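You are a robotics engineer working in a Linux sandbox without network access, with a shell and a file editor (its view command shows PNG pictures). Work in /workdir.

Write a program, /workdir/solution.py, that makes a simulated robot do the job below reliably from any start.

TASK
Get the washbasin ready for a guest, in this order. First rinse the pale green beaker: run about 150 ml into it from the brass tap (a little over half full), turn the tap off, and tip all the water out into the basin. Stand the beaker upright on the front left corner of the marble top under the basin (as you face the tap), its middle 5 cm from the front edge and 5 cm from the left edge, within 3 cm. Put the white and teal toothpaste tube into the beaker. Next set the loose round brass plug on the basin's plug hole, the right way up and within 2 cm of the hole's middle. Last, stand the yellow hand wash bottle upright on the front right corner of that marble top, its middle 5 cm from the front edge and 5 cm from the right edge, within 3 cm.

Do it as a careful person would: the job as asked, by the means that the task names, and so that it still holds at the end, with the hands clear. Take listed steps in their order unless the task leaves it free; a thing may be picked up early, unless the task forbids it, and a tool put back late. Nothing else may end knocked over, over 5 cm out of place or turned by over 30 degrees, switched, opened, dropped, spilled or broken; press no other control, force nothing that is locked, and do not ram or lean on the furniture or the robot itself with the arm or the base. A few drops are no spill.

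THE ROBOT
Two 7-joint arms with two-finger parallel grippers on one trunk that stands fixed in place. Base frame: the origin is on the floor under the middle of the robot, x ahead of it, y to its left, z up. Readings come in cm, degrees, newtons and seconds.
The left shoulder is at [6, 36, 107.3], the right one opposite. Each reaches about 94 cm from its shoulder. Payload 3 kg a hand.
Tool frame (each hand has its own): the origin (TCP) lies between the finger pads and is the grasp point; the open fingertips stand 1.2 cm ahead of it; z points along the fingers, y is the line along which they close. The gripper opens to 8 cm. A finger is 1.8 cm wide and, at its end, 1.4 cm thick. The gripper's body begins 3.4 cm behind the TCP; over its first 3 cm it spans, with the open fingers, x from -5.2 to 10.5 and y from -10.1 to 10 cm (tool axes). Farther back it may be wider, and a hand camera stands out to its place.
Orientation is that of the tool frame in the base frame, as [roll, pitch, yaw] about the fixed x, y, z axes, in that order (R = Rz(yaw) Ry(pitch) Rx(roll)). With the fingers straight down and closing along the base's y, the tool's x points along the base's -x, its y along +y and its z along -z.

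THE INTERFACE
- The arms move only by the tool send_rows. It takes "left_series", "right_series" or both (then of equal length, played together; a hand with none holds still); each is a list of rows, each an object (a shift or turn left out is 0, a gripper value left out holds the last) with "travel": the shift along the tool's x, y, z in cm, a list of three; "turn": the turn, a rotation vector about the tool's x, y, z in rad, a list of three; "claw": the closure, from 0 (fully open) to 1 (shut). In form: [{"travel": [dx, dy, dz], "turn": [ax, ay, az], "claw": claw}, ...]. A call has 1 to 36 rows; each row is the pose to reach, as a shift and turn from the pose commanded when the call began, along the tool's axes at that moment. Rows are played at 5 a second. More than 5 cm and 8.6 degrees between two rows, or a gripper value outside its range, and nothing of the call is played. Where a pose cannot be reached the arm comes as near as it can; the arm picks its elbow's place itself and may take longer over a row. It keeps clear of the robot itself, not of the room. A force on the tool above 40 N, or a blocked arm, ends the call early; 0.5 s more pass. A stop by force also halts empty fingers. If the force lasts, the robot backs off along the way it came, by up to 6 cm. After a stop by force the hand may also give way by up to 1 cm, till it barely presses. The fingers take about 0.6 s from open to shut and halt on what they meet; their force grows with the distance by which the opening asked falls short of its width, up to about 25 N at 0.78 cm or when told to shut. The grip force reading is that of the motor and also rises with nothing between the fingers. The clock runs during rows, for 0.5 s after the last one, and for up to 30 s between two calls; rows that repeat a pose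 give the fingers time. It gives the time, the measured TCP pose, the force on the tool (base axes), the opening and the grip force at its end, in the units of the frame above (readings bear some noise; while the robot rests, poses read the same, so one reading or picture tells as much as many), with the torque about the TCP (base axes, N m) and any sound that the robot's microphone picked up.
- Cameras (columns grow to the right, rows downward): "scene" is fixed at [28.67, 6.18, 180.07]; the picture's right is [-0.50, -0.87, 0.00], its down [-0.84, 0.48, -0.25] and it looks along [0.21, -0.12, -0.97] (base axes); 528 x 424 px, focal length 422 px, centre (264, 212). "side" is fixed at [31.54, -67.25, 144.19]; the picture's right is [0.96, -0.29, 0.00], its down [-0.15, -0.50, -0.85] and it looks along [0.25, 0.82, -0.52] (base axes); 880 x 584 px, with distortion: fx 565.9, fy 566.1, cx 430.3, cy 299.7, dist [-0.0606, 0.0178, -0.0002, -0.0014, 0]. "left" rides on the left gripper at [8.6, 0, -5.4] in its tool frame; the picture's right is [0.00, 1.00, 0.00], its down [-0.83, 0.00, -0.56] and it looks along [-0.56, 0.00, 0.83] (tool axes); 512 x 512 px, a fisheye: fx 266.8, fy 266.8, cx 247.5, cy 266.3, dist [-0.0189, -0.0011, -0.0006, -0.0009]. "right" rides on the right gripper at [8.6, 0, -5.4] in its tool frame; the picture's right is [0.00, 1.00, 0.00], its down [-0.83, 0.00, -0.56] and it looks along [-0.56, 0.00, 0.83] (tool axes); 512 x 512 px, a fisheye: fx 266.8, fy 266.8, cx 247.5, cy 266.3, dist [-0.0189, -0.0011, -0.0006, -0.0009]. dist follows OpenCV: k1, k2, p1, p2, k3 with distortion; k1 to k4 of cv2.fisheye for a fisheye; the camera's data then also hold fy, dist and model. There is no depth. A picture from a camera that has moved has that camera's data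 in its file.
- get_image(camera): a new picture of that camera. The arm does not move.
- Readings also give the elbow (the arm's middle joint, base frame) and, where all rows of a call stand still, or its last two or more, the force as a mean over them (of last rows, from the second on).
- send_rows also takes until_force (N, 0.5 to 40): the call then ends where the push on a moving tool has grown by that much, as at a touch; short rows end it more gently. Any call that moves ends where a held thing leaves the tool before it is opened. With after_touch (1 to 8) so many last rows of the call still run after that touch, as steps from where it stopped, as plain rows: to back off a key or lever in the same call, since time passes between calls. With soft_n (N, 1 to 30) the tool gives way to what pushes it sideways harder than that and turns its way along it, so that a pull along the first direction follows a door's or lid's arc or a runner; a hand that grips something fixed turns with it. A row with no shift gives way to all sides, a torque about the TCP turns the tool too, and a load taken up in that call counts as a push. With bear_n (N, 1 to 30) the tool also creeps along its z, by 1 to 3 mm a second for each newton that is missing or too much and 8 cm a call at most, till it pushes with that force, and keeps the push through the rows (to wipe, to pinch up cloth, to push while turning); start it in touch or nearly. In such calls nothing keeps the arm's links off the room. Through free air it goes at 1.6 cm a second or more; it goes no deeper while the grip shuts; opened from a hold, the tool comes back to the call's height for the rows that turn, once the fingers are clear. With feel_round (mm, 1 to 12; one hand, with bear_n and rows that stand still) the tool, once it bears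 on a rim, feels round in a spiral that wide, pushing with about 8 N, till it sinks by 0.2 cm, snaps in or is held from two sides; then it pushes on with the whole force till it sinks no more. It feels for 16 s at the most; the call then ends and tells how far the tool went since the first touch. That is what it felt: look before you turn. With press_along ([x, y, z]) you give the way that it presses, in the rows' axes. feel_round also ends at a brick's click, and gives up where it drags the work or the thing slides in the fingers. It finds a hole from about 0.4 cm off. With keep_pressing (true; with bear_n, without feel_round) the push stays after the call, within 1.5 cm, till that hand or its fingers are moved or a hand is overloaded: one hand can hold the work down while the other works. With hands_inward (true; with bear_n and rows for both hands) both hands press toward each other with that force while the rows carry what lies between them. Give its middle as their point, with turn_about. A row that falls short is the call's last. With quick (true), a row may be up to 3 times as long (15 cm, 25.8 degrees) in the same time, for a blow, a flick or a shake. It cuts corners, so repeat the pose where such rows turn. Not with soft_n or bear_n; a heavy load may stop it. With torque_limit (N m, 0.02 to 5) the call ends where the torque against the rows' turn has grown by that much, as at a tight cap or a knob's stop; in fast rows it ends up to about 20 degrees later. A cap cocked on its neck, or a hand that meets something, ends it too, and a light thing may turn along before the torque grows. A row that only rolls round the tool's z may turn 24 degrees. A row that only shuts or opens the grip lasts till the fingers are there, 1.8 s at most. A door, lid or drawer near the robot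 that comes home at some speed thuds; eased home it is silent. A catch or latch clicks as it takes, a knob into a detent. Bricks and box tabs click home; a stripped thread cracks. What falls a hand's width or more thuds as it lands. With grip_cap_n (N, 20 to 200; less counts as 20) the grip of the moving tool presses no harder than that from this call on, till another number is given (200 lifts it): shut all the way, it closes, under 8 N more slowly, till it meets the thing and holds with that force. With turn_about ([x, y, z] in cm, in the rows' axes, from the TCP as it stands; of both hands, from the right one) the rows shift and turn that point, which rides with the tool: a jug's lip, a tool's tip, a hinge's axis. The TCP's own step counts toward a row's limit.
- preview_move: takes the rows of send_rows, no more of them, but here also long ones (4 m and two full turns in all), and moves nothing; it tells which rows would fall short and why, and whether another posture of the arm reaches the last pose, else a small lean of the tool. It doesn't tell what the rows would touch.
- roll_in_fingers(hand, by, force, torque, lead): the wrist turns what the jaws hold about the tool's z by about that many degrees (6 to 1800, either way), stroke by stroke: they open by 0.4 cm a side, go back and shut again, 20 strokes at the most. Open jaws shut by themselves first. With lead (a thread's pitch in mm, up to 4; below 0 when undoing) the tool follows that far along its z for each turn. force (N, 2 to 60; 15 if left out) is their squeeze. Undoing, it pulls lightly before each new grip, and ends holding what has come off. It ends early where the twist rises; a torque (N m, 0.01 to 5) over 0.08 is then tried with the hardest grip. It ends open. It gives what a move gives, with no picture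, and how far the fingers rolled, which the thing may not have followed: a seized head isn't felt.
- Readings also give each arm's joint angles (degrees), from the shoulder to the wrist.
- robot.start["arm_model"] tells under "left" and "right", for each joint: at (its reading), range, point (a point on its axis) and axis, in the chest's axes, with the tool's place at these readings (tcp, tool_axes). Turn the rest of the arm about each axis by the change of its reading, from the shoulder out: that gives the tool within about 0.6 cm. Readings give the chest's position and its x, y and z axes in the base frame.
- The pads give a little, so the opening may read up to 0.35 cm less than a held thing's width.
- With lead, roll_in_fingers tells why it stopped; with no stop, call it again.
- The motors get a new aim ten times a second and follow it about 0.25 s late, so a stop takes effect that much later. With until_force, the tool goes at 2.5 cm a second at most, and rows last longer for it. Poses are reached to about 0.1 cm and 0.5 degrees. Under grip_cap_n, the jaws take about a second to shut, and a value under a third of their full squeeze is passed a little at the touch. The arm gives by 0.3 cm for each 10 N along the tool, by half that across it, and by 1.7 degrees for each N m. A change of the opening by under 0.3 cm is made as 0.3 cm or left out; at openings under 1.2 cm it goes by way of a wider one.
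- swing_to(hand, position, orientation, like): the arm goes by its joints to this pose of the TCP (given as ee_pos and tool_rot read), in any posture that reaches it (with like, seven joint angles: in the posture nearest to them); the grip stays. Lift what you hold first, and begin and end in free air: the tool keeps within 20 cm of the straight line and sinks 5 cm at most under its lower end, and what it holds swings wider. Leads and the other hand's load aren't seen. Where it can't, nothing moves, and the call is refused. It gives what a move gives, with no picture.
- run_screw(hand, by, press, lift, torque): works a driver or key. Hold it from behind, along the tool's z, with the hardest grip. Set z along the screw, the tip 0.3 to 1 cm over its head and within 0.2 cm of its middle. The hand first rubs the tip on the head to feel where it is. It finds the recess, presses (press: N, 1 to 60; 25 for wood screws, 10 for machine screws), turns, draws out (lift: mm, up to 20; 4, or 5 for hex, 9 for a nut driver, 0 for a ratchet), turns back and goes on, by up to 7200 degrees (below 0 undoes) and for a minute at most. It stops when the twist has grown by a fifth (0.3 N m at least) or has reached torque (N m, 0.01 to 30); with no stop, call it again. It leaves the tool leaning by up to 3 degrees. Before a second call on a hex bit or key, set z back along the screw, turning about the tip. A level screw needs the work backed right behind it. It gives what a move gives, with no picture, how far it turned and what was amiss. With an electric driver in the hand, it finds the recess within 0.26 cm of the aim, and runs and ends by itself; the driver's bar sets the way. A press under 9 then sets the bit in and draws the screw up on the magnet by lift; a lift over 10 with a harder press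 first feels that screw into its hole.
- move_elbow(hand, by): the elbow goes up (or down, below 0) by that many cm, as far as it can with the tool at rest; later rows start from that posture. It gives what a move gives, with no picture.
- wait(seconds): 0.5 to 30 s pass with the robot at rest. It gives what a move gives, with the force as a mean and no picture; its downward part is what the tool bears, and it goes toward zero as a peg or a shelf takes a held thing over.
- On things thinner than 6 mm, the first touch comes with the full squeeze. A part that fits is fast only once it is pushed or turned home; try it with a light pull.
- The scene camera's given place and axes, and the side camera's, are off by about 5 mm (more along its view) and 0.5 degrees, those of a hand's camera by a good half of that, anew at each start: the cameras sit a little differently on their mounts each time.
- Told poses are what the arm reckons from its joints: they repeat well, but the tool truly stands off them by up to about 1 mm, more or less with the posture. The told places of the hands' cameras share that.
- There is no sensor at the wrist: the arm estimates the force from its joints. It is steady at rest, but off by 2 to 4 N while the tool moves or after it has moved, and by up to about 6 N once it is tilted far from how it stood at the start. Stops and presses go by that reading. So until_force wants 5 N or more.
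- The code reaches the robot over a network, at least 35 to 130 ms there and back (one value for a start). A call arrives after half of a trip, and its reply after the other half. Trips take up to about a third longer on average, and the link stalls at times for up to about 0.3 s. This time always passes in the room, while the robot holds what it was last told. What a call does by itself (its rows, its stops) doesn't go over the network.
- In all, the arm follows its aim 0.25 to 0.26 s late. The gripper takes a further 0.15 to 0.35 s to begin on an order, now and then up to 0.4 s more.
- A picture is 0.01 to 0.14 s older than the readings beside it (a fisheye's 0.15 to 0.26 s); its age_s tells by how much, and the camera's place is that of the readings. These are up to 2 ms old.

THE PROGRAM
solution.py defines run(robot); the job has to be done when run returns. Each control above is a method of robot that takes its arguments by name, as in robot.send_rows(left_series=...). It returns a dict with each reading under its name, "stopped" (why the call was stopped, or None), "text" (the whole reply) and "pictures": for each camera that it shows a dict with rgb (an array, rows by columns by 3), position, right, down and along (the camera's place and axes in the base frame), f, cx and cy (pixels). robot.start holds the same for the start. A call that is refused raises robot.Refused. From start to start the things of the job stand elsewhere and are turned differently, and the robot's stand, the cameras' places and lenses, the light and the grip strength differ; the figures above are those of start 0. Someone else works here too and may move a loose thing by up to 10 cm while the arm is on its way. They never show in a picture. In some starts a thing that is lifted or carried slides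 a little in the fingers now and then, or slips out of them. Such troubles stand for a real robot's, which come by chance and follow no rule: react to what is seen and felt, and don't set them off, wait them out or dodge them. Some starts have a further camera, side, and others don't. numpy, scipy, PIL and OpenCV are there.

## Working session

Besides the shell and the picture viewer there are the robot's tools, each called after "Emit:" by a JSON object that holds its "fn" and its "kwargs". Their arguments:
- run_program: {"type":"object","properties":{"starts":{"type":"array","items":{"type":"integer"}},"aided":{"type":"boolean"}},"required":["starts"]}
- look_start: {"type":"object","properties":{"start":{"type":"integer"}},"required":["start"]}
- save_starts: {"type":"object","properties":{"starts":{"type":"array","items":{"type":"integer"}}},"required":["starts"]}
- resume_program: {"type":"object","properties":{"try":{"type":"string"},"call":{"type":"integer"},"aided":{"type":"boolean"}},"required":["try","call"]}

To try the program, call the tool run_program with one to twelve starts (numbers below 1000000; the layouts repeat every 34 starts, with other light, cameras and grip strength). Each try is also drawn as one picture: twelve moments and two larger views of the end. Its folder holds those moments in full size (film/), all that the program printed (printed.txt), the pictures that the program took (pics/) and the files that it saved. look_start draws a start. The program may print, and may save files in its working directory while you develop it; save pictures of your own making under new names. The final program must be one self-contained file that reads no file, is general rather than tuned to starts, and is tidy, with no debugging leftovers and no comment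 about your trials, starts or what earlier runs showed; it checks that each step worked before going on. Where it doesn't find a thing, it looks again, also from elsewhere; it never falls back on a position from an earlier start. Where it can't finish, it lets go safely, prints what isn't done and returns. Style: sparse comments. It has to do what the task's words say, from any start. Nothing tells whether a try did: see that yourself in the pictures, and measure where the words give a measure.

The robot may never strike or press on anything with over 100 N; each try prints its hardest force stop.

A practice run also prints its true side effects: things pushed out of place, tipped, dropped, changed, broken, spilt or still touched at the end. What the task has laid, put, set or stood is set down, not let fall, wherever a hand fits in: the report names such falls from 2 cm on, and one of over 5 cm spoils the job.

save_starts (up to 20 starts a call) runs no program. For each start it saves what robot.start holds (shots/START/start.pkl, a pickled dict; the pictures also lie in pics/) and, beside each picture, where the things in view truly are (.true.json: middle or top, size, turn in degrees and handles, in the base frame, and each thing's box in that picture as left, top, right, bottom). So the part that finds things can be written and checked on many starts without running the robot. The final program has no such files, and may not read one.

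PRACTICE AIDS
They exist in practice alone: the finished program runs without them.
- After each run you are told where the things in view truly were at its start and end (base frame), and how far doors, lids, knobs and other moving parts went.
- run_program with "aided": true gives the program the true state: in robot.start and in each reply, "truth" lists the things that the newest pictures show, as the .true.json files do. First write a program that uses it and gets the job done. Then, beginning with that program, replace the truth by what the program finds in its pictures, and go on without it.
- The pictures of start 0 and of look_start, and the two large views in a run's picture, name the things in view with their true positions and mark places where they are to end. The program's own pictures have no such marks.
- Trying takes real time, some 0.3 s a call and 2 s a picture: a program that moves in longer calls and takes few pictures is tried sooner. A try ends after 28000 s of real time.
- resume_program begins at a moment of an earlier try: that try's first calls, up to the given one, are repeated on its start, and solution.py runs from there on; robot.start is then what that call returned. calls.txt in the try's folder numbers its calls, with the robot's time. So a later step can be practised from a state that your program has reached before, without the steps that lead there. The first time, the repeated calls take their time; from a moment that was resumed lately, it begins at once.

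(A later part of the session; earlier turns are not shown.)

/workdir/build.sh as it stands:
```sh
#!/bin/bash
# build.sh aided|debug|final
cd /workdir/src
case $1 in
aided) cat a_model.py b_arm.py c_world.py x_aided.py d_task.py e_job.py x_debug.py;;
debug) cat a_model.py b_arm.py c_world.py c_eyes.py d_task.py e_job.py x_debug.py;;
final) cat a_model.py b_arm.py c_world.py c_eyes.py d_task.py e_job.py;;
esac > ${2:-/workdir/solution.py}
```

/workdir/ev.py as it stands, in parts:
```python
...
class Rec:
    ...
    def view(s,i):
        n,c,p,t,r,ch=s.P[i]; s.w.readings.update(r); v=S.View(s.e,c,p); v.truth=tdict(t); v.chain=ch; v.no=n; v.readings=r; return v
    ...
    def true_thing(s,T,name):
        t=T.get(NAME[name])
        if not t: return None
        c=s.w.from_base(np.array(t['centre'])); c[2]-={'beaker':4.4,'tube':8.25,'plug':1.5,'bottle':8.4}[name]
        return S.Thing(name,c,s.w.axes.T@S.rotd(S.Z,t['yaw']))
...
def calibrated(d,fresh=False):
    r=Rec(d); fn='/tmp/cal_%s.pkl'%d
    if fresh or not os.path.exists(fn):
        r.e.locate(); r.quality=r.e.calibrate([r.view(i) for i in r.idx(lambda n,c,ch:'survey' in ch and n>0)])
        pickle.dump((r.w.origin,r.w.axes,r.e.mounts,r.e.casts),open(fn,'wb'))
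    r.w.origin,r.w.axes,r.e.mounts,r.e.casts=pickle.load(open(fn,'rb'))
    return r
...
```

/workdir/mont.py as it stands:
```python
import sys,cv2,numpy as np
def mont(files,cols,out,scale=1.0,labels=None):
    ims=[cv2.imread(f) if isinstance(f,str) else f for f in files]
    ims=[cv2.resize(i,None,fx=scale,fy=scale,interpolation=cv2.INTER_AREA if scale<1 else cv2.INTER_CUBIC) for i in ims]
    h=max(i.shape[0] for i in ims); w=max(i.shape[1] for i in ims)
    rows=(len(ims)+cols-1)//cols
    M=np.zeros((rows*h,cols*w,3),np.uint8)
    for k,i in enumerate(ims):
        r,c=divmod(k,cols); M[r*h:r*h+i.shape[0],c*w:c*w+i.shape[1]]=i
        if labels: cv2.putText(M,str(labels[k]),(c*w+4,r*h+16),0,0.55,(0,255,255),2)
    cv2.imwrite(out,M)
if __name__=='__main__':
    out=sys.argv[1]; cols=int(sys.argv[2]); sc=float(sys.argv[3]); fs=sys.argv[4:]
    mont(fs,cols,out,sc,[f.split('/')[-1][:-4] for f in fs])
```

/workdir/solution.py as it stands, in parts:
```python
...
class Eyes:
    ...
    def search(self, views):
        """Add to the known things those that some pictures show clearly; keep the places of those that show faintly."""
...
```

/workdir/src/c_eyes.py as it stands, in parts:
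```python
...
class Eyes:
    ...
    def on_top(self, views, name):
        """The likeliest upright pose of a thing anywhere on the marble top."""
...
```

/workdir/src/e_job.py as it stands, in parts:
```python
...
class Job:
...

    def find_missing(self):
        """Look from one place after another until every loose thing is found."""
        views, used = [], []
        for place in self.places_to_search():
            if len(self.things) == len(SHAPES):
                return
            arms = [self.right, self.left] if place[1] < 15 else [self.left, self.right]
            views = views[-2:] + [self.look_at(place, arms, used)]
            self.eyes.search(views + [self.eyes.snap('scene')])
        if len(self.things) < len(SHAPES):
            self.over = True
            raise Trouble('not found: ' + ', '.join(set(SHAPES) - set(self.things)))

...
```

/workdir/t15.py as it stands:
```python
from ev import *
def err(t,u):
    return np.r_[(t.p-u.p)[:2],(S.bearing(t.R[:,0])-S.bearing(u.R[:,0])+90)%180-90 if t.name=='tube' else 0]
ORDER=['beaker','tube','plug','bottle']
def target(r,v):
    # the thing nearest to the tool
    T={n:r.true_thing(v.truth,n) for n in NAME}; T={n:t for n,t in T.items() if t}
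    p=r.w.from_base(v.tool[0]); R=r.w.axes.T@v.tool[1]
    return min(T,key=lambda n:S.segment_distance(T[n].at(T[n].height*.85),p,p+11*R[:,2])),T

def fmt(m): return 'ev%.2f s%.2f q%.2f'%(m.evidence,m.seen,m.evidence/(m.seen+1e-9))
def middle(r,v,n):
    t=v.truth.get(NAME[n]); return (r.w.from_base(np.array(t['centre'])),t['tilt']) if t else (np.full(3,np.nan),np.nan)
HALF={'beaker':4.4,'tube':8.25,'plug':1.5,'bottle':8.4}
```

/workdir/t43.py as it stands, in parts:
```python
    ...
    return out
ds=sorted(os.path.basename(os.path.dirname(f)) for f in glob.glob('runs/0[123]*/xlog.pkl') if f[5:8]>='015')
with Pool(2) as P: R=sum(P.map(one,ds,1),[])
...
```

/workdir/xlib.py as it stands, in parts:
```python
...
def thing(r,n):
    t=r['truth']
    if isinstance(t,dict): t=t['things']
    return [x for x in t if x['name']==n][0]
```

Emit:
{"fn": "run_program", "kwargs": {"starts": [240,241,242,243,244,245,246,247,248,249,250,251]}}

```text
start 240: the program ran to its end; ended at 485 s after 216 calls; force stops 0; side effects: none; picture: runs/037_start240/film.png
truly, at the start (base frame, cm): rinsing beaker middle [30.5, 14.3, 81.0], turned -133.0 degrees; basin middle [53.7, 10.5, 83.9], turned 45.0 degrees; vanity top middle [53.5, 9.5, 76.0], turned 45.0 degrees; toothpaste tube middle [55.9, -14.9, 84.8], turned 45.0 degrees; basin plug middle [63.6, -8.5, 78.1], turned 45.0 degrees; plug hole top [53.7, 10.5, 78.7], turned 45.0 degrees; hand wash bottle middle [76.2, 6.7, 85.0], turned -39.0 degrees; temperature knob middle [59.9, 27.7, 112.2], turned to 0.0 degrees (shut -45.0, open 45.0); tap lever middle [59.2, 27.1, 107.1], turned to 0.0 degrees (shut 0.0, open 48.0); bottle cap middle [76.2, 6.7, 93.0], turned -39.0 degrees
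truly, at the end (base frame, cm): rinsing beaker middle [29.6, 11.6, 81.0], turned -148.0 degrees; basin middle [53.7, 10.5, 83.9], turned 45.0 degrees; vanity top middle [53.5, 9.5, 76.0], turned 45.0 degrees; toothpaste tube middle [29.6, 11.6, 85.3], turned 45.0 degrees; basin plug middle [53.7, 10.5, 80.2], turned 45.0 degrees; plug hole top [53.7, 10.5, 78.7], turned 45.0 degrees; hand wash bottle middle [55.7, -14.3, 85.0], turned -39.0 degrees; temperature knob middle [59.9, 27.7, 112.2], turned to 0.8 degrees (shut -45.0, open 45.0); tap lever middle [59.1, 27.1, 107.1], turned to 0.0 degrees (shut 0.0, open 48.0)
truly, parts that move: temperature knob turns from -45 (shut) to 45 (open) degrees: 0 at the start, 0 to 0.8 on the way, 0.8 at the end; tap lever turns from 0 (shut) to 48 (open) degrees: 0 at the start, 0 to 9.5 on the way, 0 at the end; vanity drawer slides from 0 (shut) to 300 (open) mm: 0 at the start, 0 to 0 on the way, 0 at the end

start 241: the program ran to its end; ended at 451 s after 202 calls; force stops 0; side effects: none; picture: runs/037_start241/film.png
truly, at the start (base frame, cm): rinsing beaker middle [47.4, 12.2, 81.0], turned 114.0 degrees; basin middle [60.4, -5.6, 83.9], turned 0.0 degrees; vanity top middle [59.6, -6.1, 76.0], turned 0.0 degrees; toothpaste tube middle [44.0, -25.0, 84.8], turned 0.0 degrees; basin plug middle [54.0, -26.0, 78.1], turned 0.0 degrees; plug hole top [60.4, -5.6, 78.7], turned 0.0 degrees; hand wash bottle middle [73.7, -26.5, 85.0], turned 2.0 degrees; temperature knob middle [77.0, 2.3, 112.2], turned to 0.0 degrees (shut -45.0, open 45.0); tap lever middle [76.0, 2.3, 107.1], turned to 0.0 degrees (shut 0.0, open 48.0); bottle cap middle [73.7, -26.5, 93.0], turned 2.0 degrees
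truly, at the end (base frame, cm): rinsing beaker middle [44.3, 12.1, 81.0], turned 130.0 degrees; basin middle [60.4, -5.6, 83.9], turned 0.0 degrees; vanity top middle [59.6, -6.1, 76.0], turned 0.0 degrees; toothpaste tube middle [44.1, 11.9, 85.3], turned 2.0 degrees; basin plug middle [60.4, -5.6, 80.2], turned -29.0 degrees; plug hole top [60.4, -5.6, 78.7], turned 0.0 degrees; hand wash bottle middle [44.2, -24.6, 85.0], turned 77.0 degrees
truly, parts that move: temperature knob turns from -45 (shut) to 45 (open) degrees: 0 at the start, -0.7 to 0.5 on the way, 0.5 at the end; tap lever turns from 0 (shut) to 48 (open) degrees: 0 at the start, 0 to 9.5 on the way, -0 at the end; vanity drawer slides from 0 (shut) to 300 (open) mm: 0 at the start, 0 to 0 on the way, 0 at the end

start 242: the program ran to its end; ended at 541 s after 251 calls; force stops 0; side effects: none; picture: runs/037_start242/film.png
truly, at the start (base frame, cm): rinsing beaker middle [54.5, 23.2, 81.0], turned 0.0 degrees; basin middle [65.4, 4.4, 83.9], turned 0.0 degrees; vanity top middle [64.6, 3.9, 76.0], turned 0.0 degrees; toothpaste tube middle [49.0, -15.0, 84.8], turned 0.0 degrees; basin plug middle [64.7, -15.1, 78.1], turned -177.0 degrees; plug hole top [65.4, 4.4, 78.7], turned 0.0 degrees; hand wash bottle middle [74.4, -15.7, 85.0], turned -93.0 degrees; temperature knob middle [82.0, 12.3, 112.2], turned to 0.0 degrees (shut -45.0, open 45.0); bottle cap middle [74.4, -15.7, 93.0], turned -93.0 degrees; tap lever middle [81.0, 12.3, 107.1], turned to 0.0 degrees (shut 0.0, open 48.0)
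truly, at the end (base frame, cm): rinsing beaker middle [49.2, 22.3, 81.0], turned 15.0 degrees; basin middle [65.4, 4.4, 83.9], turned 0.0 degrees; vanity top middle [64.6, 3.9, 76.0], turned 0.0 degrees; toothpaste tube middle [49.1, 22.2, 85.3], turned 0.0 degrees; basin plug middle [65.4, 4.4, 80.2], turned 174.0 degrees; plug hole top [65.4, 4.4, 78.7], turned 0.0 degrees; hand wash bottle middle [49.3, -14.5, 85.0], turned -93.0 degrees
truly, parts that move: temperature knob turns from -45 (shut) to 45 (open) degrees: 0 at the start, -0.3 to 1.1 on the way, 1.1 at the end; tap lever turns from 0 (shut) to 48 (open) degrees: 0 at the start, 0 to 10.2 on the way, -0 at the end; vanity drawer slides from 0 (shut) to 300 (open) mm: 0 at the start, 0 to 0 on the way, 0 at the end
Trouble: the right arm stopped: stopped in row 4 (right hand): the held thing left the tool; the commanded pose is now the measured one
the plug is not in the fingers

start 243: the program ran to its end; ended at 472 s after 217 calls; force stops 0; side effects: none; picture: runs/037_start243/film.png
truly, at the start (base frame, cm): rinsing beaker middle [38.7, 17.4, 81.0], turned 72.0 degrees; basin middle [55.4, -0.6, 83.9], turned 0.0 degrees; vanity top middle [54.6, -1.1, 76.0], turned 0.0 degrees; toothpaste tube middle [39.0, -20.0, 84.8], turned 0.0 degrees; basin plug middle [49.0, -21.0, 78.1], turned 0.0 degrees; plug hole top [55.4, -0.6, 78.7], turned 0.0 degrees; hand wash bottle middle [68.6, -19.1, 85.0], turned -84.0 degrees; temperature knob middle [72.0, 7.3, 112.2], turned to 0.0 degrees (shut -45.0, open 45.0); tap lever middle [71.0, 7.3, 107.1], turned to 0.0 degrees (shut 0.0, open 48.0); bottle cap middle [68.6, -19.1, 93.0], turned -84.0 degrees
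truly, at the end (base frame, cm): rinsing beaker middle [39.1, 17.0, 81.0], turned 71.0 degrees; basin middle [55.4, -0.6, 83.9], turned 0.0 degrees; vanity top middle [54.6, -1.1, 76.0], turned 0.0 degrees; toothpaste tube middle [39.1, 17.1, 85.3], turned 16.0 degrees; basin plug middle [55.4, -0.6, 80.2], turned -29.0 degrees; plug hole top [55.4, -0.6, 78.7], turned 0.0 degrees; hand wash bottle middle [39.6, -19.6, 85.0], turned -129.0 degrees
truly, parts that move: temperature knob turns from -45 (shut) to 45 (open) degrees: 0 at the start, -0.6 to 0.8 on the way, 0.8 at the end; tap lever turns from 0 (shut) to 48 (open) degrees: 0 at the start, 0 to 9.5 on the way, -0 at the end; vanity drawer slides from 0 (shut) to 300 (open) mm: 0 at the start, 0 to 0 on the way, 0 at the end

start 244: the program ran to its end; ended at 550 s after 263 calls; force stops 0; side effects: none; picture: runs/037_start244/film.png
truly, at the start (base frame, cm): rinsing beaker middle [31.0, 13.8, 81.0], turned 51.0 degrees; basin middle [53.7, 10.5, 83.9], turned 45.0 degrees; vanity top middle [53.5, 9.5, 76.0], turned 45.0 degrees; toothpaste tube middle [55.9, -14.9, 84.8], turned 45.0 degrees; basin plug middle [63.6, -8.5, 78.1], turned 45.0 degrees; plug hole top [53.7, 10.5, 78.7], turned 45.0 degrees; hand wash bottle middle [76.2, 6.7, 85.0], turned -39.0 degrees; temperature knob middle [59.9, 27.7, 112.2], turned to 0.0 degrees (shut -45.0, open 45.0); tap lever middle [59.2, 27.1, 107.1], turned to 0.0 degrees (shut 0.0, open 48.0)
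truly, at the end (base frame, cm): rinsing beaker middle [29.7, 11.7, 81.0], turned 36.0 degrees; basin middle [53.7, 10.5, 83.9], turned 45.0 degrees; vanity top middle [53.5, 9.5, 76.0], turned 45.0 degrees; toothpaste tube middle [29.7, 11.5, 85.3], turned 60.0 degrees; basin plug middle [53.8, 10.4, 80.2], turned 42.0 degrees; plug hole top [53.7, 10.5, 78.7], turned 45.0 degrees; hand wash bottle middle [55.8, -14.4, 85.0], turned -39.0 degrees; temperature knob middle [59.9, 27.7, 112.2], turned to 0.9 degrees (shut -45.0, open 45.0); tap lever middle [59.1, 27.1, 107.1], turned to -0.0 degrees (shut 0.0, open 48.0)
truly, parts that move: temperature knob turns from -45 (shut) to 45 (open) degrees: 0 at the start, -0.4 to 0.9 on the way, 0.9 at the end; tap lever turns from 0 (shut) to 48 (open) degrees: 0 at the start, 0 to 9.4 on the way, -0 at the end; vanity drawer slides from 0 (shut) to 300 (open) mm: 0 at the start, 0 to 0 on the way, 0 at the end
Trouble: no arm finds a free way
Trouble: no arm finds a free way
Trouble: no arm finds a free way
Trouble: no arm finds a free way
Trouble: no arm finds a free way
Trouble: no arm finds a free way
Not done: stand the beaker on the left corner

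start 245: the program ran to its end; ended at 508 s after 222 calls; force stops 0; side effects: none; picture: runs/037_start245/film.png
truly, at the start (base frame, cm): rinsing beaker middle [57.9, 19.4, 81.0], turned -5.0 degrees; basin middle [65.4, -0.6, 83.9], turned 0.0 degrees; vanity top middle [64.6, -1.1, 76.0], turned 0.0 degrees; toothpaste tube middle [49.0, -20.0, 84.8], turned 0.0 degrees; basin plug middle [57.1, -21.1, 78.1], turned 82.0 degrees; plug hole top [65.4, -0.6, 78.7], turned 0.0 degrees; hand wash bottle middle [72.3, -21.8, 85.0], turned -3.0 degrees; temperature knob middle [82.0, 7.3, 112.2], turned to 0.0 degrees (shut -45.0, open 45.0); tap lever middle [81.0, 7.3, 107.1], turned to 0.0 degrees (shut 0.0, open 48.0); bottle cap middle [72.3, -21.8, 93.0], turned -3.0 degrees
truly, at the end (base frame, cm): rinsing beaker middle [49.3, 17.1, 81.0], turned -4.0 degrees; basin middle [65.4, -0.6, 83.9], turned 0.0 degrees; vanity top middle [64.6, -1.1, 76.0], turned 0.0 degrees; toothpaste tube middle [49.4, 17.2, 85.3], turned 0.0 degrees; basin plug middle [65.4, -0.6, 80.2], turned 82.0 degrees; plug hole top [65.4, -0.6, 78.7], turned 0.0 degrees; hand wash bottle middle [49.4, -19.6, 85.0], turned -3.0 degrees
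truly, parts that move: temperature knob turns from -45 (shut) to 45 (open) degrees: 0 at the start, -0.3 to 0.6 on the way, 0.6 at the end; tap lever turns from 0 (shut) to 48 (open) degrees: 0 at the start, 0 to 9.6 on the way, -0 at the end; vanity drawer slides from 0 (shut) to 300 (open) mm: 0 at the start, 0 to 0 on the way, 0 at the end

start 246: the program ran to its end; ended at 483 s after 212 calls; force stops 0; side effects: none; picture: runs/037_start246/film.png
truly, at the start (base frame, cm): rinsing beaker middle [49.5, 23.2, 81.0], turned 0.0 degrees; basin middle [60.4, 4.4, 83.9], turned 0.0 degrees; vanity top middle [59.6, 3.9, 76.0], turned 0.0 degrees; toothpaste tube middle [44.0, -15.0, 84.8], turned 0.0 degrees; basin plug middle [54.0, -16.0, 78.1], turned 0.0 degrees; plug hole top [60.4, 4.4, 78.7], turned 0.0 degrees; hand wash bottle middle [73.6, -14.1, 85.0], turned -84.0 degrees; temperature knob middle [77.0, 12.3, 112.2], turned to 0.0 degrees (shut -45.0, open 45.0); tap lever middle [76.0, 12.3, 107.1], turned to 0.0 degrees (shut 0.0, open 48.0); bottle cap middle [73.6, -14.1, 93.0], turned -84.0 degrees
truly, at the end (base frame, cm): rinsing beaker middle [44.3, 22.3, 81.0], turned -1.0 degrees; basin middle [60.4, 4.4, 83.9], turned 0.0 degrees; vanity top middle [59.6, 3.9, 76.0], turned 0.0 degrees; toothpaste tube middle [44.2, 22.3, 85.3], turned 0.0 degrees; basin plug middle [60.4, 4.4, 80.2], turned -29.0 degrees; plug hole top [60.4, 4.4, 78.7], turned 0.0 degrees; hand wash bottle middle [44.4, -14.4, 85.0], turned -84.0 degrees
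truly, parts that move: temperature knob turns from -45 (shut) to 45 (open) degrees: 0 at the start, -0.5 to 0.7 on the way, 0.7 at the end; tap lever turns from 0 (shut) to 48 (open) degrees: 0 at the start, 0 to 9.9 on the way, -0 at the end; vanity drawer slides from 0 (shut) to 300 (open) mm: 0 at the start, 0 to 0 on the way, 0 at the end
Trouble: the beaker is not where it was

start 247: the program ran to its end; ended at 476 s after 210 calls; force stops 0; side effects: none; picture: runs/037_start247/film.png
truly, at the start (base frame, cm): rinsing beaker middle [42.9, 18.4, 81.0], turned -167.0 degrees; basin middle [55.4, -0.6, 83.9], turned 0.0 degrees; vanity top middle [54.6, -1.1, 76.0], turned 0.0 degrees; toothpaste tube middle [39.0, -20.0, 84.8], turned 0.0 degrees; basin plug middle [49.0, -21.0, 78.1], turned 0.0 degrees; plug hole top [55.4, -0.6, 78.7], turned 0.0 degrees; hand wash bottle middle [69.9, -21.7, 85.0], turned -2.0 degrees; temperature knob middle [72.0, 7.3, 112.2], turned to 0.0 degrees (shut -45.0, open 45.0); tap lever middle [71.0, 7.3, 107.1], turned to 0.0 degrees (shut 0.0, open 48.0); bottle cap middle [69.9, -21.7, 93.0], turned -2.0 degrees
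truly, at the end (base frame, cm): rinsing beaker middle [39.2, 17.3, 81.0], turned -152.0 degrees; basin middle [55.4, -0.6, 83.9], turned 0.0 degrees; vanity top middle [54.6, -1.1, 76.0], turned 0.0 degrees; toothpaste tube middle [39.3, 17.3, 85.3], turned 15.0 degrees; basin plug middle [55.4, -0.6, 80.2], turned -46.0 degrees; plug hole top [55.4, -0.6, 78.7], turned 0.0 degrees; hand wash bottle middle [39.3, -19.4, 85.0], turned 88.0 degrees
truly, parts that move: temperature knob turns from -45 (shut) to 45 (open) degrees: 0 at the start, 0 to 1.3 on the way, 1.3 at the end; tap lever turns from 0 (shut) to 48 (open) degrees: 0 at the start, 0 to 10.4 on the way, -0 at the end; vanity drawer slides from 0 (shut) to 300 (open) mm: 0 at the start, 0 to 0 on the way, 0 at the end

start 248: the program ran to its end; ended at 478 s after 218 calls; force stops 0; side effects: none; picture: runs/037_start248/film.png
truly, at the start (base frame, cm): rinsing beaker middle [41.6, 19.5, 81.0], turned 3.0 degrees; basin middle [55.4, -0.6, 83.9], turned 0.0 degrees; vanity top middle [54.6, -1.1, 76.0], turned 0.0 degrees; toothpaste tube middle [39.0, -20.0, 84.8], turned 0.0 degrees; basin plug middle [55.0, -20.8, 78.1], turned -172.0 degrees; plug hole top [55.4, -0.6, 78.7], turned 0.0 degrees; hand wash bottle middle [70.7, -20.0, 85.0], turned -5.0 degrees; bottle cap middle [70.7, -20.0, 93.0], turned -5.0 degrees; temperature knob middle [72.0, 7.3, 112.2], turned to 0.0 degrees (shut -45.0, open 45.0); tap lever middle [71.0, 7.3, 107.1], turned to 0.0 degrees (shut 0.0, open 48.0)
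truly, at the end (base frame, cm): rinsing beaker middle [39.3, 17.2, 81.0], turned 7.0 degrees; basin middle [55.4, -0.6, 83.9], turned 0.0 degrees; vanity top middle [54.6, -1.1, 76.0], turned 0.0 degrees; toothpaste tube middle [39.3, 17.3, 85.3], turned 15.0 degrees; basin plug middle [55.4, -0.7, 80.2], turned 141.0 degrees; plug hole top [55.4, -0.6, 78.7], turned 0.0 degrees; hand wash bottle middle [39.3, -19.4, 85.0], turned 85.0 degrees; bottle cap middle [39.3, -19.4, 93.0], turned 85.0 degrees
truly, parts that move: temperature knob turns from -45 (shut) to 45 (open) degrees: 0 at the start, -0.7 to 0.3 on the way, 0.3 at the end; tap lever turns from 0 (shut) to 48 (open) degrees: 0 at the start, 0 to 9.4 on the way, -0 at the end; vanity drawer slides from 0 (shut) to 300 (open) mm: 0 at the start, 0 to 0 on the way, 0 at the end

start 249: the program ran to its end; ended at 486 s after 219 calls; force stops 0; side effects: none; picture: runs/037_start249/film.png
truly, at the start (base frame, cm): rinsing beaker middle [49.5, 23.2, 81.0], turned 0.0 degrees; basin middle [60.4, 4.4, 83.9], turned 0.0 degrees; vanity top middle [59.6, 3.9, 76.0], turned 0.0 degrees; toothpaste tube middle [44.0, -15.0, 84.8], turned 0.0 degrees; basin plug middle [57.1, -16.1, 78.1], turned 177.0 degrees; plug hole top [60.4, 4.4, 78.7], turned 0.0 degrees; hand wash bottle middle [66.7, -16.9, 85.0], turned -178.0 degrees; temperature knob middle [77.0, 12.3, 112.2], turned to 0.0 degrees (shut -45.0, open 45.0); tap lever middle [76.0, 12.3, 107.1], turned to 0.0 degrees (shut 0.0, open 48.0); bottle cap middle [66.7, -16.9, 93.0], turned -178.0 degrees
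truly, at the end (base frame, cm): rinsing beaker middle [44.3, 22.2, 81.0], turned 0.0 degrees; basin middle [60.4, 4.4, 83.9], turned 0.0 degrees; vanity top middle [59.6, 3.9, 76.0], turned 0.0 degrees; toothpaste tube middle [44.3, 22.2, 85.3], turned -2.0 degrees; basin plug middle [60.4, 4.4, 80.2], turned 177.0 degrees; plug hole top [60.4, 4.4, 78.7], turned 0.0 degrees; hand wash bottle middle [44.3, -14.3, 85.0], turned -179.0 degrees
truly, parts that move: temperature knob turns from -45 (shut) to 45 (open) degrees: 0 at the start, -0.3 to 1.5 on the way, 1.5 at the end; tap lever turns from 0 (shut) to 48 (open) degrees: 0 at the start, 0 to 9.7 on the way, 0 at the end; vanity drawer slides from 0 (shut) to 300 (open) mm: 0 at the start, 0 to 0 on the way, 0 at the end

start 250: the program ran to its end; ended at 530 s after 233 calls; force stops 0; side effects: none; picture: runs/037_start250/film.png
truly, at the start (base frame, cm): rinsing beaker middle [56.1, 18.2, 81.0], turned 179.0 degrees; basin middle [65.4, -0.6, 83.9], turned 0.0 degrees; vanity top middle [64.6, -1.1, 76.0], turned 0.0 degrees; toothpaste tube middle [49.0, -20.0, 84.8], turned 0.0 degrees; basin plug middle [60.2, -22.5, 78.1], turned -1.0 degrees; plug hole top [65.4, -0.6, 78.7], turned 0.0 degrees; hand wash bottle middle [82.6, -21.8, 85.0], turned 86.0 degrees; temperature knob middle [82.0, 7.3, 112.2], turned to 0.0 degrees (shut -45.0, open 45.0); tap lever middle [81.0, 7.3, 107.1], turned to 0.0 degrees (shut 0.0, open 48.0); bottle cap middle [82.6, -21.8, 93.0], turned 86.0 degrees
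truly, at the end (base frame, cm): rinsing beaker middle [49.1, 17.2, 81.0], turned -136.0 degrees; basin middle [65.4, -0.6, 83.9], turned 0.0 degrees; vanity top middle [64.6, -1.1, 76.0], turned 0.0 degrees; toothpaste tube middle [49.1, 17.1, 85.3], turned 2.0 degrees; basin plug middle [65.4, -0.6, 80.2], turned 6.0 degrees; plug hole top [65.4, -0.6, 78.7], turned 0.0 degrees; hand wash bottle middle [49.3, -19.4, 85.0], turned 71.0 degrees
truly, parts that move: temperature knob turns from -45 (shut) to 45 (open) degrees: 0 at the start, -0.4 to 0.8 on the way, 0.8 at the end; tap lever turns from 0 (shut) to 48 (open) degrees: 0 at the start, 0 to 9.9 on the way, -0 at the end; vanity drawer slides from 0 (shut) to 300 (open) mm: 0 at the start, 0 to 0 on the way, 0 at the end
Trouble: the plug is not where it was
Trouble: the right arm stopped: stopped in row 6 (right hand): the held thing left the tool; the commanded pose is now the measured one
the plug is not in the fingers

start 251: the program ran to its end; ended at 453 s after 199 calls; force stops 0; side effects: none; picture: runs/037_start251/film.png
truly, at the start (base frame, cm): rinsing beaker middle [57.3, 19.4, 81.0], turned 87.0 degrees; basin middle [65.4, -0.6, 83.9], turned 0.0 degrees; vanity top middle [64.6, -1.1, 76.0], turned 0.0 degrees; toothpaste tube middle [49.0, -20.0, 84.8], turned 0.0 degrees; basin plug middle [59.0, -21.0, 78.1], turned 0.0 degrees; plug hole top [65.4, -0.6, 78.7], turned 0.0 degrees; hand wash bottle middle [74.6, -19.9, 85.0], turned 82.0 degrees; temperature knob middle [82.0, 7.3, 112.2], turned to 0.0 degrees (shut -45.0, open 45.0); tap lever middle [81.0, 7.3, 107.1], turned to 0.0 degrees (shut 0.0, open 48.0); bottle cap middle [74.6, -19.9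, 93.0], turned 82.0 degrees
truly, at the end (base frame, cm): rinsing beaker middle [49.3, 17.2, 81.0], turned 132.0 degrees; basin middle [65.4, -0.6, 83.9], turned 0.0 degrees; vanity top middle [64.6, -1.1, 76.0], turned 0.0 degrees; toothpaste tube middle [49.1, 17.2, 85.3], turned 0.0 degrees; basin plug middle [65.4, -0.6, 80.2], turned -31.0 degrees; plug hole top [65.4, -0.6, 78.7], turned 0.0 degrees; hand wash bottle middle [49.3, -19.4, 85.0], turned 82.0 degrees
truly, parts that move: temperature knob turns from -45 (shut) to 45 (open) degrees: 0 at the start, -0.2 to 0.8 on the way, 0.8 at the end; tap lever turns from 0 (shut) to 48 (open) degrees: 0 at the start, 0 to 9.9 on the way, -0 at the end; vanity drawer slides from 0 (shut) to 300 (open) mm: 0 at the start, 0 to 0 on the way, 0 at the end
```

```bash
cd /workdir && ls runs/037_start244/pics/*.png | tail -24 | xargs -n1 basename | tr '\n' ' '; tail -70 runs/037_start244/calls.txt | tr '\n' ';'; python3 mont.py v/a.png 4 0.8 $(ls runs/037_start244/pics/*.png | tail -16); ./build.sh debug
```

```text
159_right.png 160_right.png 168_right.png 176_right.png 178_right.png 181_right.png 187_right.png 192_right.png 198_right.png 202_right.png 205_right.png 208_right.png 217_right.png 222_right.png 234_left.png 235_scene.png 248_left.png 250_scene.png 253_left.png 254_scene.png 266_right.png 267_scene.png 286_left.png 287_scene.png 194 436.1 s swing_to;195 437.3 s swing_to;196 438.7 s swing_to;197 440.1 s swing_to;198 441.5 s swing_to;199 442.8 s swing_to;200 443.2 s get_image;201 443.5 s get_image;202 450.2 s swing_to;203 451.8 s swing_to;204 453.3 s swing_to;205 454.7 s swing_to;206 456.0 s swing_to;207 457.2 s swing_to;208 459.9 s swing_to;209 460.9 s swing_to;210 462.4 s swing_to;211 463.8 s swing_to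;212 465.2 s swing_to;213 466.6 s swing_to;214 466.9 s get_image;215 467.3 s get_image;216 472.8 s swing_to;217 474.1 s swing_to;218 474.5 s get_image;219 474.8 s get_image;220 481.0 s swing_to;221 482.5 s swing_to;222 484.0 s swing_to;223 485.5 s swing_to;224 487.0 s swing_to;225 489.1 s swing_to;226 491.4 s swing_to;227 492.6 s swing_to;228 493.8 s swing_to;229 495.8 s swing_to;230 497.0 s swing_to;231 497.4 s get_image;232 497.7 s get_image;233 501.4 s swing_to;234 502.8 s swing_to;235 504.8 s swing_to;236 506.7 s swing_to;237 507.9 s swing_to;238 510.9 s swing_to;239 512.5 s swing_to;240 514.0 s swing_to;241 515.5 s swing_to;242 517.0 s swing_to;243 518.5 s swing_to;244 520.0 s swing_to;245 521.4 s swing_to;246 522.9 s swing_to;247 524.4 s swing_to;248 525.9 s swing_to;249 527.3 s swing_to;250 527.7 s get_image;251 528.0 s get_image;252 533.6 s swing_to;253 535.3 s swing_to;254 536.8 s swing_to;255 538.3 s swing_to;256 539.7 s swing_to;257 541.2 s swing_to;258 542.7 s swing_to;259 544.2 s swing_to;260 545.7 s swing_to;261 547.4 s swing_to;262 548.9 s swing_to;263 550.3 s swing_to;
```

View /workdir/v/a.png

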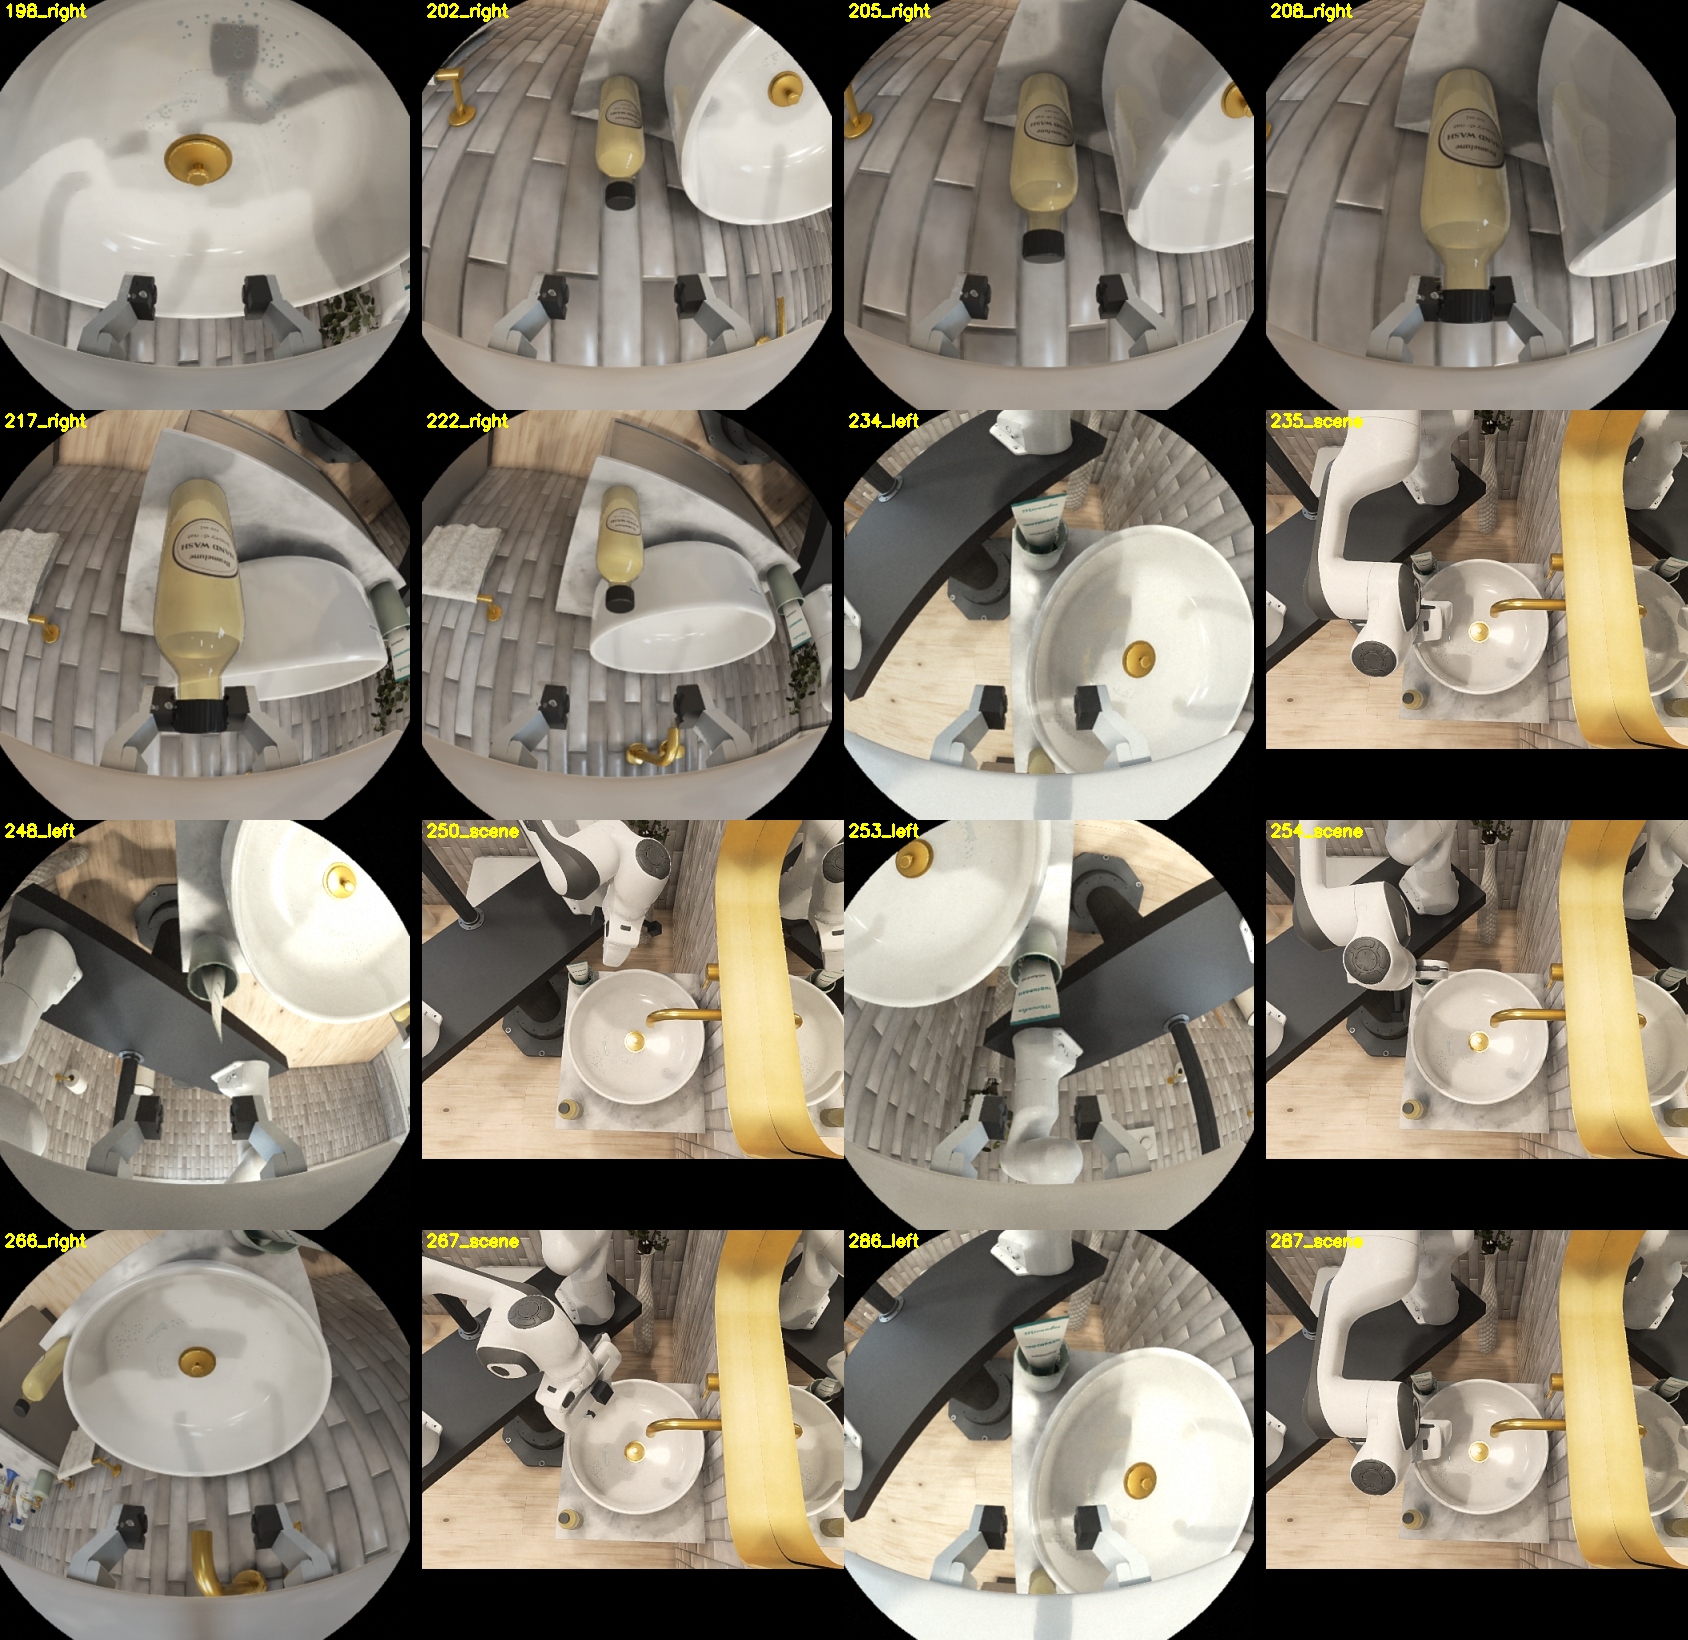

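Emit:
{"fn": "run_program", "kwargs": {"starts": [244], "aided": true}}

```text
start 244: the program ran to its end; ended at 688 s after 328 calls; force stops 0; side effects: none; picture: runs/038_start244/film.png
truly, at the start (base frame, cm): rinsing beaker middle [31.0, 13.8, 81.0], turned 51.0 degrees; basin middle [53.7, 10.5, 83.9], turned 45.0 degrees; vanity top middle [53.5, 9.5, 76.0], turned 45.0 degrees; toothpaste tube middle [55.9, -14.9, 84.8], turned 45.0 degrees; basin plug middle [63.6, -8.5, 78.1], turned 45.0 degrees; plug hole top [53.7, 10.5, 78.7], turned 45.0 degrees; hand wash bottle middle [76.2, 6.7, 85.0], turned -39.0 degrees; temperature knob middle [59.9, 27.7, 112.2], turned to 0.0 degrees (shut -45.0, open 45.0); tap lever middle [59.2, 27.1, 107.1], turned to 0.0 degrees (shut 0.0, open 48.0)
truly, at the end (base frame, cm): rinsing beaker middle [29.7, 11.6, 81.0], turned 51.0 degrees; basin middle [53.7, 10.5, 83.9], turned 45.0 degrees; vanity top middle [53.5, 9.5, 76.0], turned 45.0 degrees; toothpaste tube middle [29.8, 11.6, 85.3], turned 61.0 degrees; basin plug middle [53.7, 10.4, 80.2], turned 46.0 degrees; plug hole top [53.7, 10.5, 78.7], turned 45.0 degrees; hand wash bottle middle [56.0, -14.2, 85.0], turned -39.0 degrees; temperature knob middle [59.9, 27.7, 112.2], turned to 0.1 degrees (shut -45.0, open 45.0); tap lever middle [59.2, 27.1, 107.1], turned to -0.0 degrees (shut 0.0, open 48.0)
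truly, parts that move: temperature knob turns from -45 (shut) to 45 (open) degrees: 0 at the start, -0.7 to 0.1 on the way, 0.1 at the end; tap lever turns from 0 (shut) to 48 (open) degrees: 0 at the start, 0 to 8.7 on the way, -0 at the end; vanity drawer slides from 0 (shut) to 300 (open) mm: 0 at the start, 0 to 0 on the way, 0 at the end
beaker is not where it was | no arm finds a free way | no arm finds a free way | no arm finds a free way
```

```bash
cd /workdir && cp bak/final3.py solution.py; grep -nE "any|calib|confirm (tube|beaker)|^[A-Za-z]" runs/038_start244/log.txt | cut -c1-170; echo; grep -h "any beaker" runs/0[123]*/log.txt | python3 -c "
import sys,re
R=[]
for l in sys.stdin:
    m=re.search(r'any beaker (\d+) ev(\S+) s(\S+) \[(.*?)\].*?err \[(.*?)\]',l)
    if not m: continue
    ev,s=float(m[2]),float(m[3]); e=[float(x) for x in m[5].split()]
    R.append((round((e[0]**2+e[1]**2)**.5,1),int(m[1]),ev,s,ev>max(.3,.2*s)))
print(len(R),sorted(R)[::-1][:16])"
```

```text
23:   calibrated 0.8305487965058136 [53.73 10.54  0.  ] 45.28906244374023
24:   any beaker 5 ev1.45 s3.21 [-13.6  18.5  76.6] lean 0 err [0.  0.1 0. ] true tilt 0
25:   any bottle 5 ev1.37 s3.02 [ 13.1 -18.6  76.6] lean 0 err [-0.   0.1  0. ] true tilt 0
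26:   any plug 5 ev1.80 s4.00 [ -6.4 -20.3  76.6] lean 0 err [0.1 0.1 0. ] true tilt 0
27:   any tube 5 ev1.28 s2.99 [-16.5 -19.5  76.6] lean 0 err [ 0.1 -0.   0. ] true tilt 0
42:   confirm beaker ev0.49 s0.95 [-13.8  18.4  76.6] lean 0 err [-0.1 -0.   0. ] true tilt 0 | top ev0.50 s0.95 [-13.7  18.4  76.6] pic 9
45:   confirm beaker ev0.16 s0.89 [-13.7  18.2  76.6] lean 0 err [2.7 1.1 0. ] true tilt 0 | top ev0.42 s0.83 [-16.4  17.1  76.6] pic 10
46:Trouble: the beaker is not where it was
60:   any beaker 2 ev0.72 s1.75 [-16.3  17.2  76.6] lean 0 err [0.  0.2 0. ] true tilt 0
76:   confirm beaker ev0.50 s0.95 [-16.4  17.1  76.6] lean 0 err [-0.   0.1  0. ] true tilt 0 | top ev0.50 s0.95 [-16.4  17.1  76.6] pic 13
79:   confirm beaker ev0.48 s0.89 [-16.4  17.1  76.6] lean 0 err [-0.   0.1  0. ] true tilt 0 | top ev0.48 s0.89 [-16.4  17.1  76.6] pic 14
150:   confirm beaker ev0.37 s0.78 [-16.2  17.9  76.6] lean 0 err [-0.  0. -0.] true tilt 0 | top ev0.37 s0.78 [-16.2  17.8  76.6] pic 21
157:   confirm tube ev0.37 s0.76 [-16.5 -19.2  76.6] lean 0 err [0.1 0.2 0. ] true tilt 0 | top ev0.37 s0.76 [-16.5 -19.2  76.6] pic 22
160:   confirm tube ev0.19 s0.54 [-16.4 -19.3  76.6] lean 0 err [0.1 0.1 0. ] true tilt 0 | top ev0.19 s0.55 [-16.3 -19.3  76.6] pic 23
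174:   confirm beaker ev0.32 s0.75 [-16.   17.9  76.6] lean 0 err [ 0.1  0.1 -0. ] true tilt 0 | top ev0.32 s0.76 [-16.   17.9  76.6] pic 27
183:   confirm tube ev0.26 s0.58 [-15.3  17.8  77.1] lean 5 err [ 0.  -0.1  0. ] true tilt 0 | top ev0.29 s0.57 [-15.9  17.5  76.6] pic 28
255:   any beaker 2 ev0.40 s1.82 [-16.6  19.9  76.6] lean 0 err [-0.5  2.1  0. ] true tilt 0
256:   any bottle 2 ev0.36 s0.96 [-16.  -19.1  76.6] lean 0 err [-0.  -0.1  0. ] true tilt 0
257:   any plug 2 ev0.69 s2.00 [ 0.2  0.  78.7] lean 2 err [0.3 0.1 0. ] true tilt 0
258:   any tube 2 ev0.41 s1.31 [-16.3  18.3  77.1] lean 2 err [-0.1  0.4  0. ] true tilt 0
265:Trouble: no arm finds a free way
268:Trouble: no arm finds a free way
271:Trouble: no arm finds a free way
279:   any beaker 2 ev0.58 s1.89 [-16.4  18.1  76.6] lean 0 err [-0.2  0.2  0. ] true tilt 0
280:   any bottle 2 ev0.34 s1.05 [-15.9 -19.   76.6] lean 0 err [ 0. -0.  0.] true tilt 0
281:   any plug 2 ev0.05 s0.16 [-16.  -18.9  76.6] lean 0 err [-15.8 -18.9  -2.1] true tilt 0
282:   any tube 2 ev0.11 s0.88 [-16.6  18.2  77.1] lean 3 err [-0.3  0.1  0. ] true tilt 0
287:   any plug 3 ev0.81 s2.70 [ 0.2 -0.  78.7] lean 2 err [ 0.3  0.  -0. ] true tilt 0
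288:   any tube 3 ev0.16 s1.34 [-16.3  17.9  77.1] lean 1 err [-0.1  0.1  0. ] true tilt 0
299:   any tube 4 ev0.12 s0.79 [-16.1  17.9  77.1] lean 1 err [0.1 0.1 0. ] true tilt 0
305:   any tube 4 ev0.07 s0.43 [-15.   18.2  77.2] lean 8 err [-0.   0.2  0. ] true tilt 0
318:   any tube 4 ev0.31 s0.58 [-15.6  17.5  77.1] lean 2 err [ 0.3 -0.1  0. ] true tilt 0
325:   any beaker 2 ev0.49 s1.80 [-16.   18.1  76.6] lean 0 err [0.2 0.2 0. ] true tilt 0
326:   any bottle 2 ev0.51 s1.45 [-15.8 -19.   76.6] lean 0 err [ 0.1 -0.   0. ] true tilt 0
327:   any plug 2 ev0.66 s2.00 [ 0.2  0.  78.7] lean 1 err [0.3 0.1 0. ] true tilt 0
328:   any tube 2 ev0.10 s0.86 [-17.   19.7  77.1] lean 7 err [-0.5  1.   0. ] true tilt 0
333:   any tube 3 ev0.19 s1.35 [-15.1  18.4  77.1] lean 5 err [0.3 0.3 0. ] true tilt 0
344:   any tube 4 ev0.16 s0.82 [-15.6  17.9  77.1] lean 5 err [-0.1  0.   0. ] true tilt 0
349:   any tube 4 ev0.16 s0.43 [-16.7  17.5  76.6] lean 0 err [-0.6 -0.2 -0.5] true tilt 0
360:   any tube 4 ev0.26 s1.04 [-16.2  17.9  76.6] lean 0 err [-0.1  0.2 -0.5] true tilt 0
364:   any tube 4 ev0.48 s1.08 [-15.8  17.7  77.1] lean 1 err [ 0.2 -0.   0. ] true tilt 0

243 [(1143.7, 5, -0.01, 0.27, False), (1143.7, 5, -0.02, 0.26, False), (1143.7, 5, -0.04, 0.74, False), (1143.7, 5, -0.16, 1.55, False), (1143.5, 5, -0.08, 0.89, False), (1143.1, 5, 0.01, 0.13, False), (1133.4, 2, -0.01, 0.12, False), (1133.3, 5, -0.03, 0.34, False), (1133.3, 5, -0.05, 0.36, False), (1133.2, 4, -0.03, 0.24, False), (1133.0, 5, -0.04, 0.32, False), (1132.9, 5, -0.04, 0.34, False), (1132.9, 5, -0.04, 0.3, False), (1132.9, 5, -0.06, 0.44, False), (1132.9, 5, -0.07, 0.47, False), (1132.9, 5, -0.14, 0.89, False)]
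```

```bash
cd /workdir && cat > t44.py <<'E'
# beaker and tube in the final look: alone, and with the other one known
from t15 import *
from multiprocessing import Pool
def one(d):
    try:
        r=calibrated(d)
        idx=[i for i,x in enumerate(r.P) if x[0]>0 and 'find_missing' in x[5]]
        groups=[]
        for i in idx:
            if groups and groups[-1][-1]==i-1: groups[-1].append(i)
            else: groups.append([i])
        if not groups: return
        V=[r.view(i) for i in groups[-1][:2]]; T={}
        for v in V:
            for n in NAME:
                if NAME[n] in v.truth: T[n]=r.true_thing(v.truth,n)
        if not {'tube','beaker'}<=set(T) or np.hypot(*(T['tube'].p-T['beaker'].p)[:2])>3: return
        s=d
        for known in ((),('tube',)):
            r.w.things.clear(); r.w.things.update({n:T[n] for n in known})
            m=r.e.on_top(V,'beaker'); s+=' | %.2f %.2f %.2f'%(np.hypot(*(m.thing.p-T['beaker'].p)[:2]),m.evidence,m.seen)
        print(s,flush=True)
    except Exception as e: print(d,'EXC',repr(e))
ds=sorted((os.path.basename(os.path.dirname(f)) for f in glob.glob('runs/0[123]*/xlog.pkl') if f[5:8]>='015'),reverse=True)
with Pool(2) as P: P.map(one,ds,1)
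E
timeout 560 python3 t44.py > /tmp/t44.txt 2>&1; wc -l /tmp/t44.txt; sort -k3 -r /tmp/t44.txt | head -12; echo; sort -k7 -r /tmp/t44.txt | head -8
```

```text
87 /tmp/t44.txt
017_start184 | 2.27 0.16 0.95 | 0.26 0.17 0.64
016_start150 | 2.25 0.18 0.95 | 0.17 0.17 0.65
018_start172 | 2.16 0.14 0.95 | 0.07 0.16 0.64
038_start244 | 2.10 0.40 1.82 | 0.25 0.30 1.05
026_start195 | 2.07 0.19 0.95 | 0.21 0.17 0.64
017_start186 | 0.38 0.65 1.88 | 0.25 0.54 1.61
036_start235 | 0.36 0.31 1.04 | 0.30 0.30 0.82
015_start136 | 0.35 0.40 1.25 | 0.32 0.33 0.93
028_start203 | 0.35 0.31 1.87 | 0.37 0.32 1.48
027_start187 | 0.30 0.55 1.87 | 0.19 0.50 1.52
016_start154 | 0.29 0.51 1.45 | 0.26 0.42 1.15
017_start162 | 0.28 0.46 1.87 | 0.22 0.44 1.52

015_start139 | 0.16 0.51 1.85 | 0.39 0.51 1.57
028_start203 | 0.35 0.31 1.87 | 0.37 0.32 1.48
015_start136 | 0.35 0.40 1.25 | 0.32 0.33 0.93
036_start235 | 0.36 0.31 1.04 | 0.30 0.30 0.82
015_start138 | 0.26 0.47 1.81 | 0.29 0.41 1.42
025_start183 | 0.26 0.58 1.75 | 0.26 0.50 1.40
016_start154 | 0.29 0.51 1.45 | 0.26 0.42 1.15
017_start184 | 2.27 0.16 0.95 | 0.26 0.17 0.64
```

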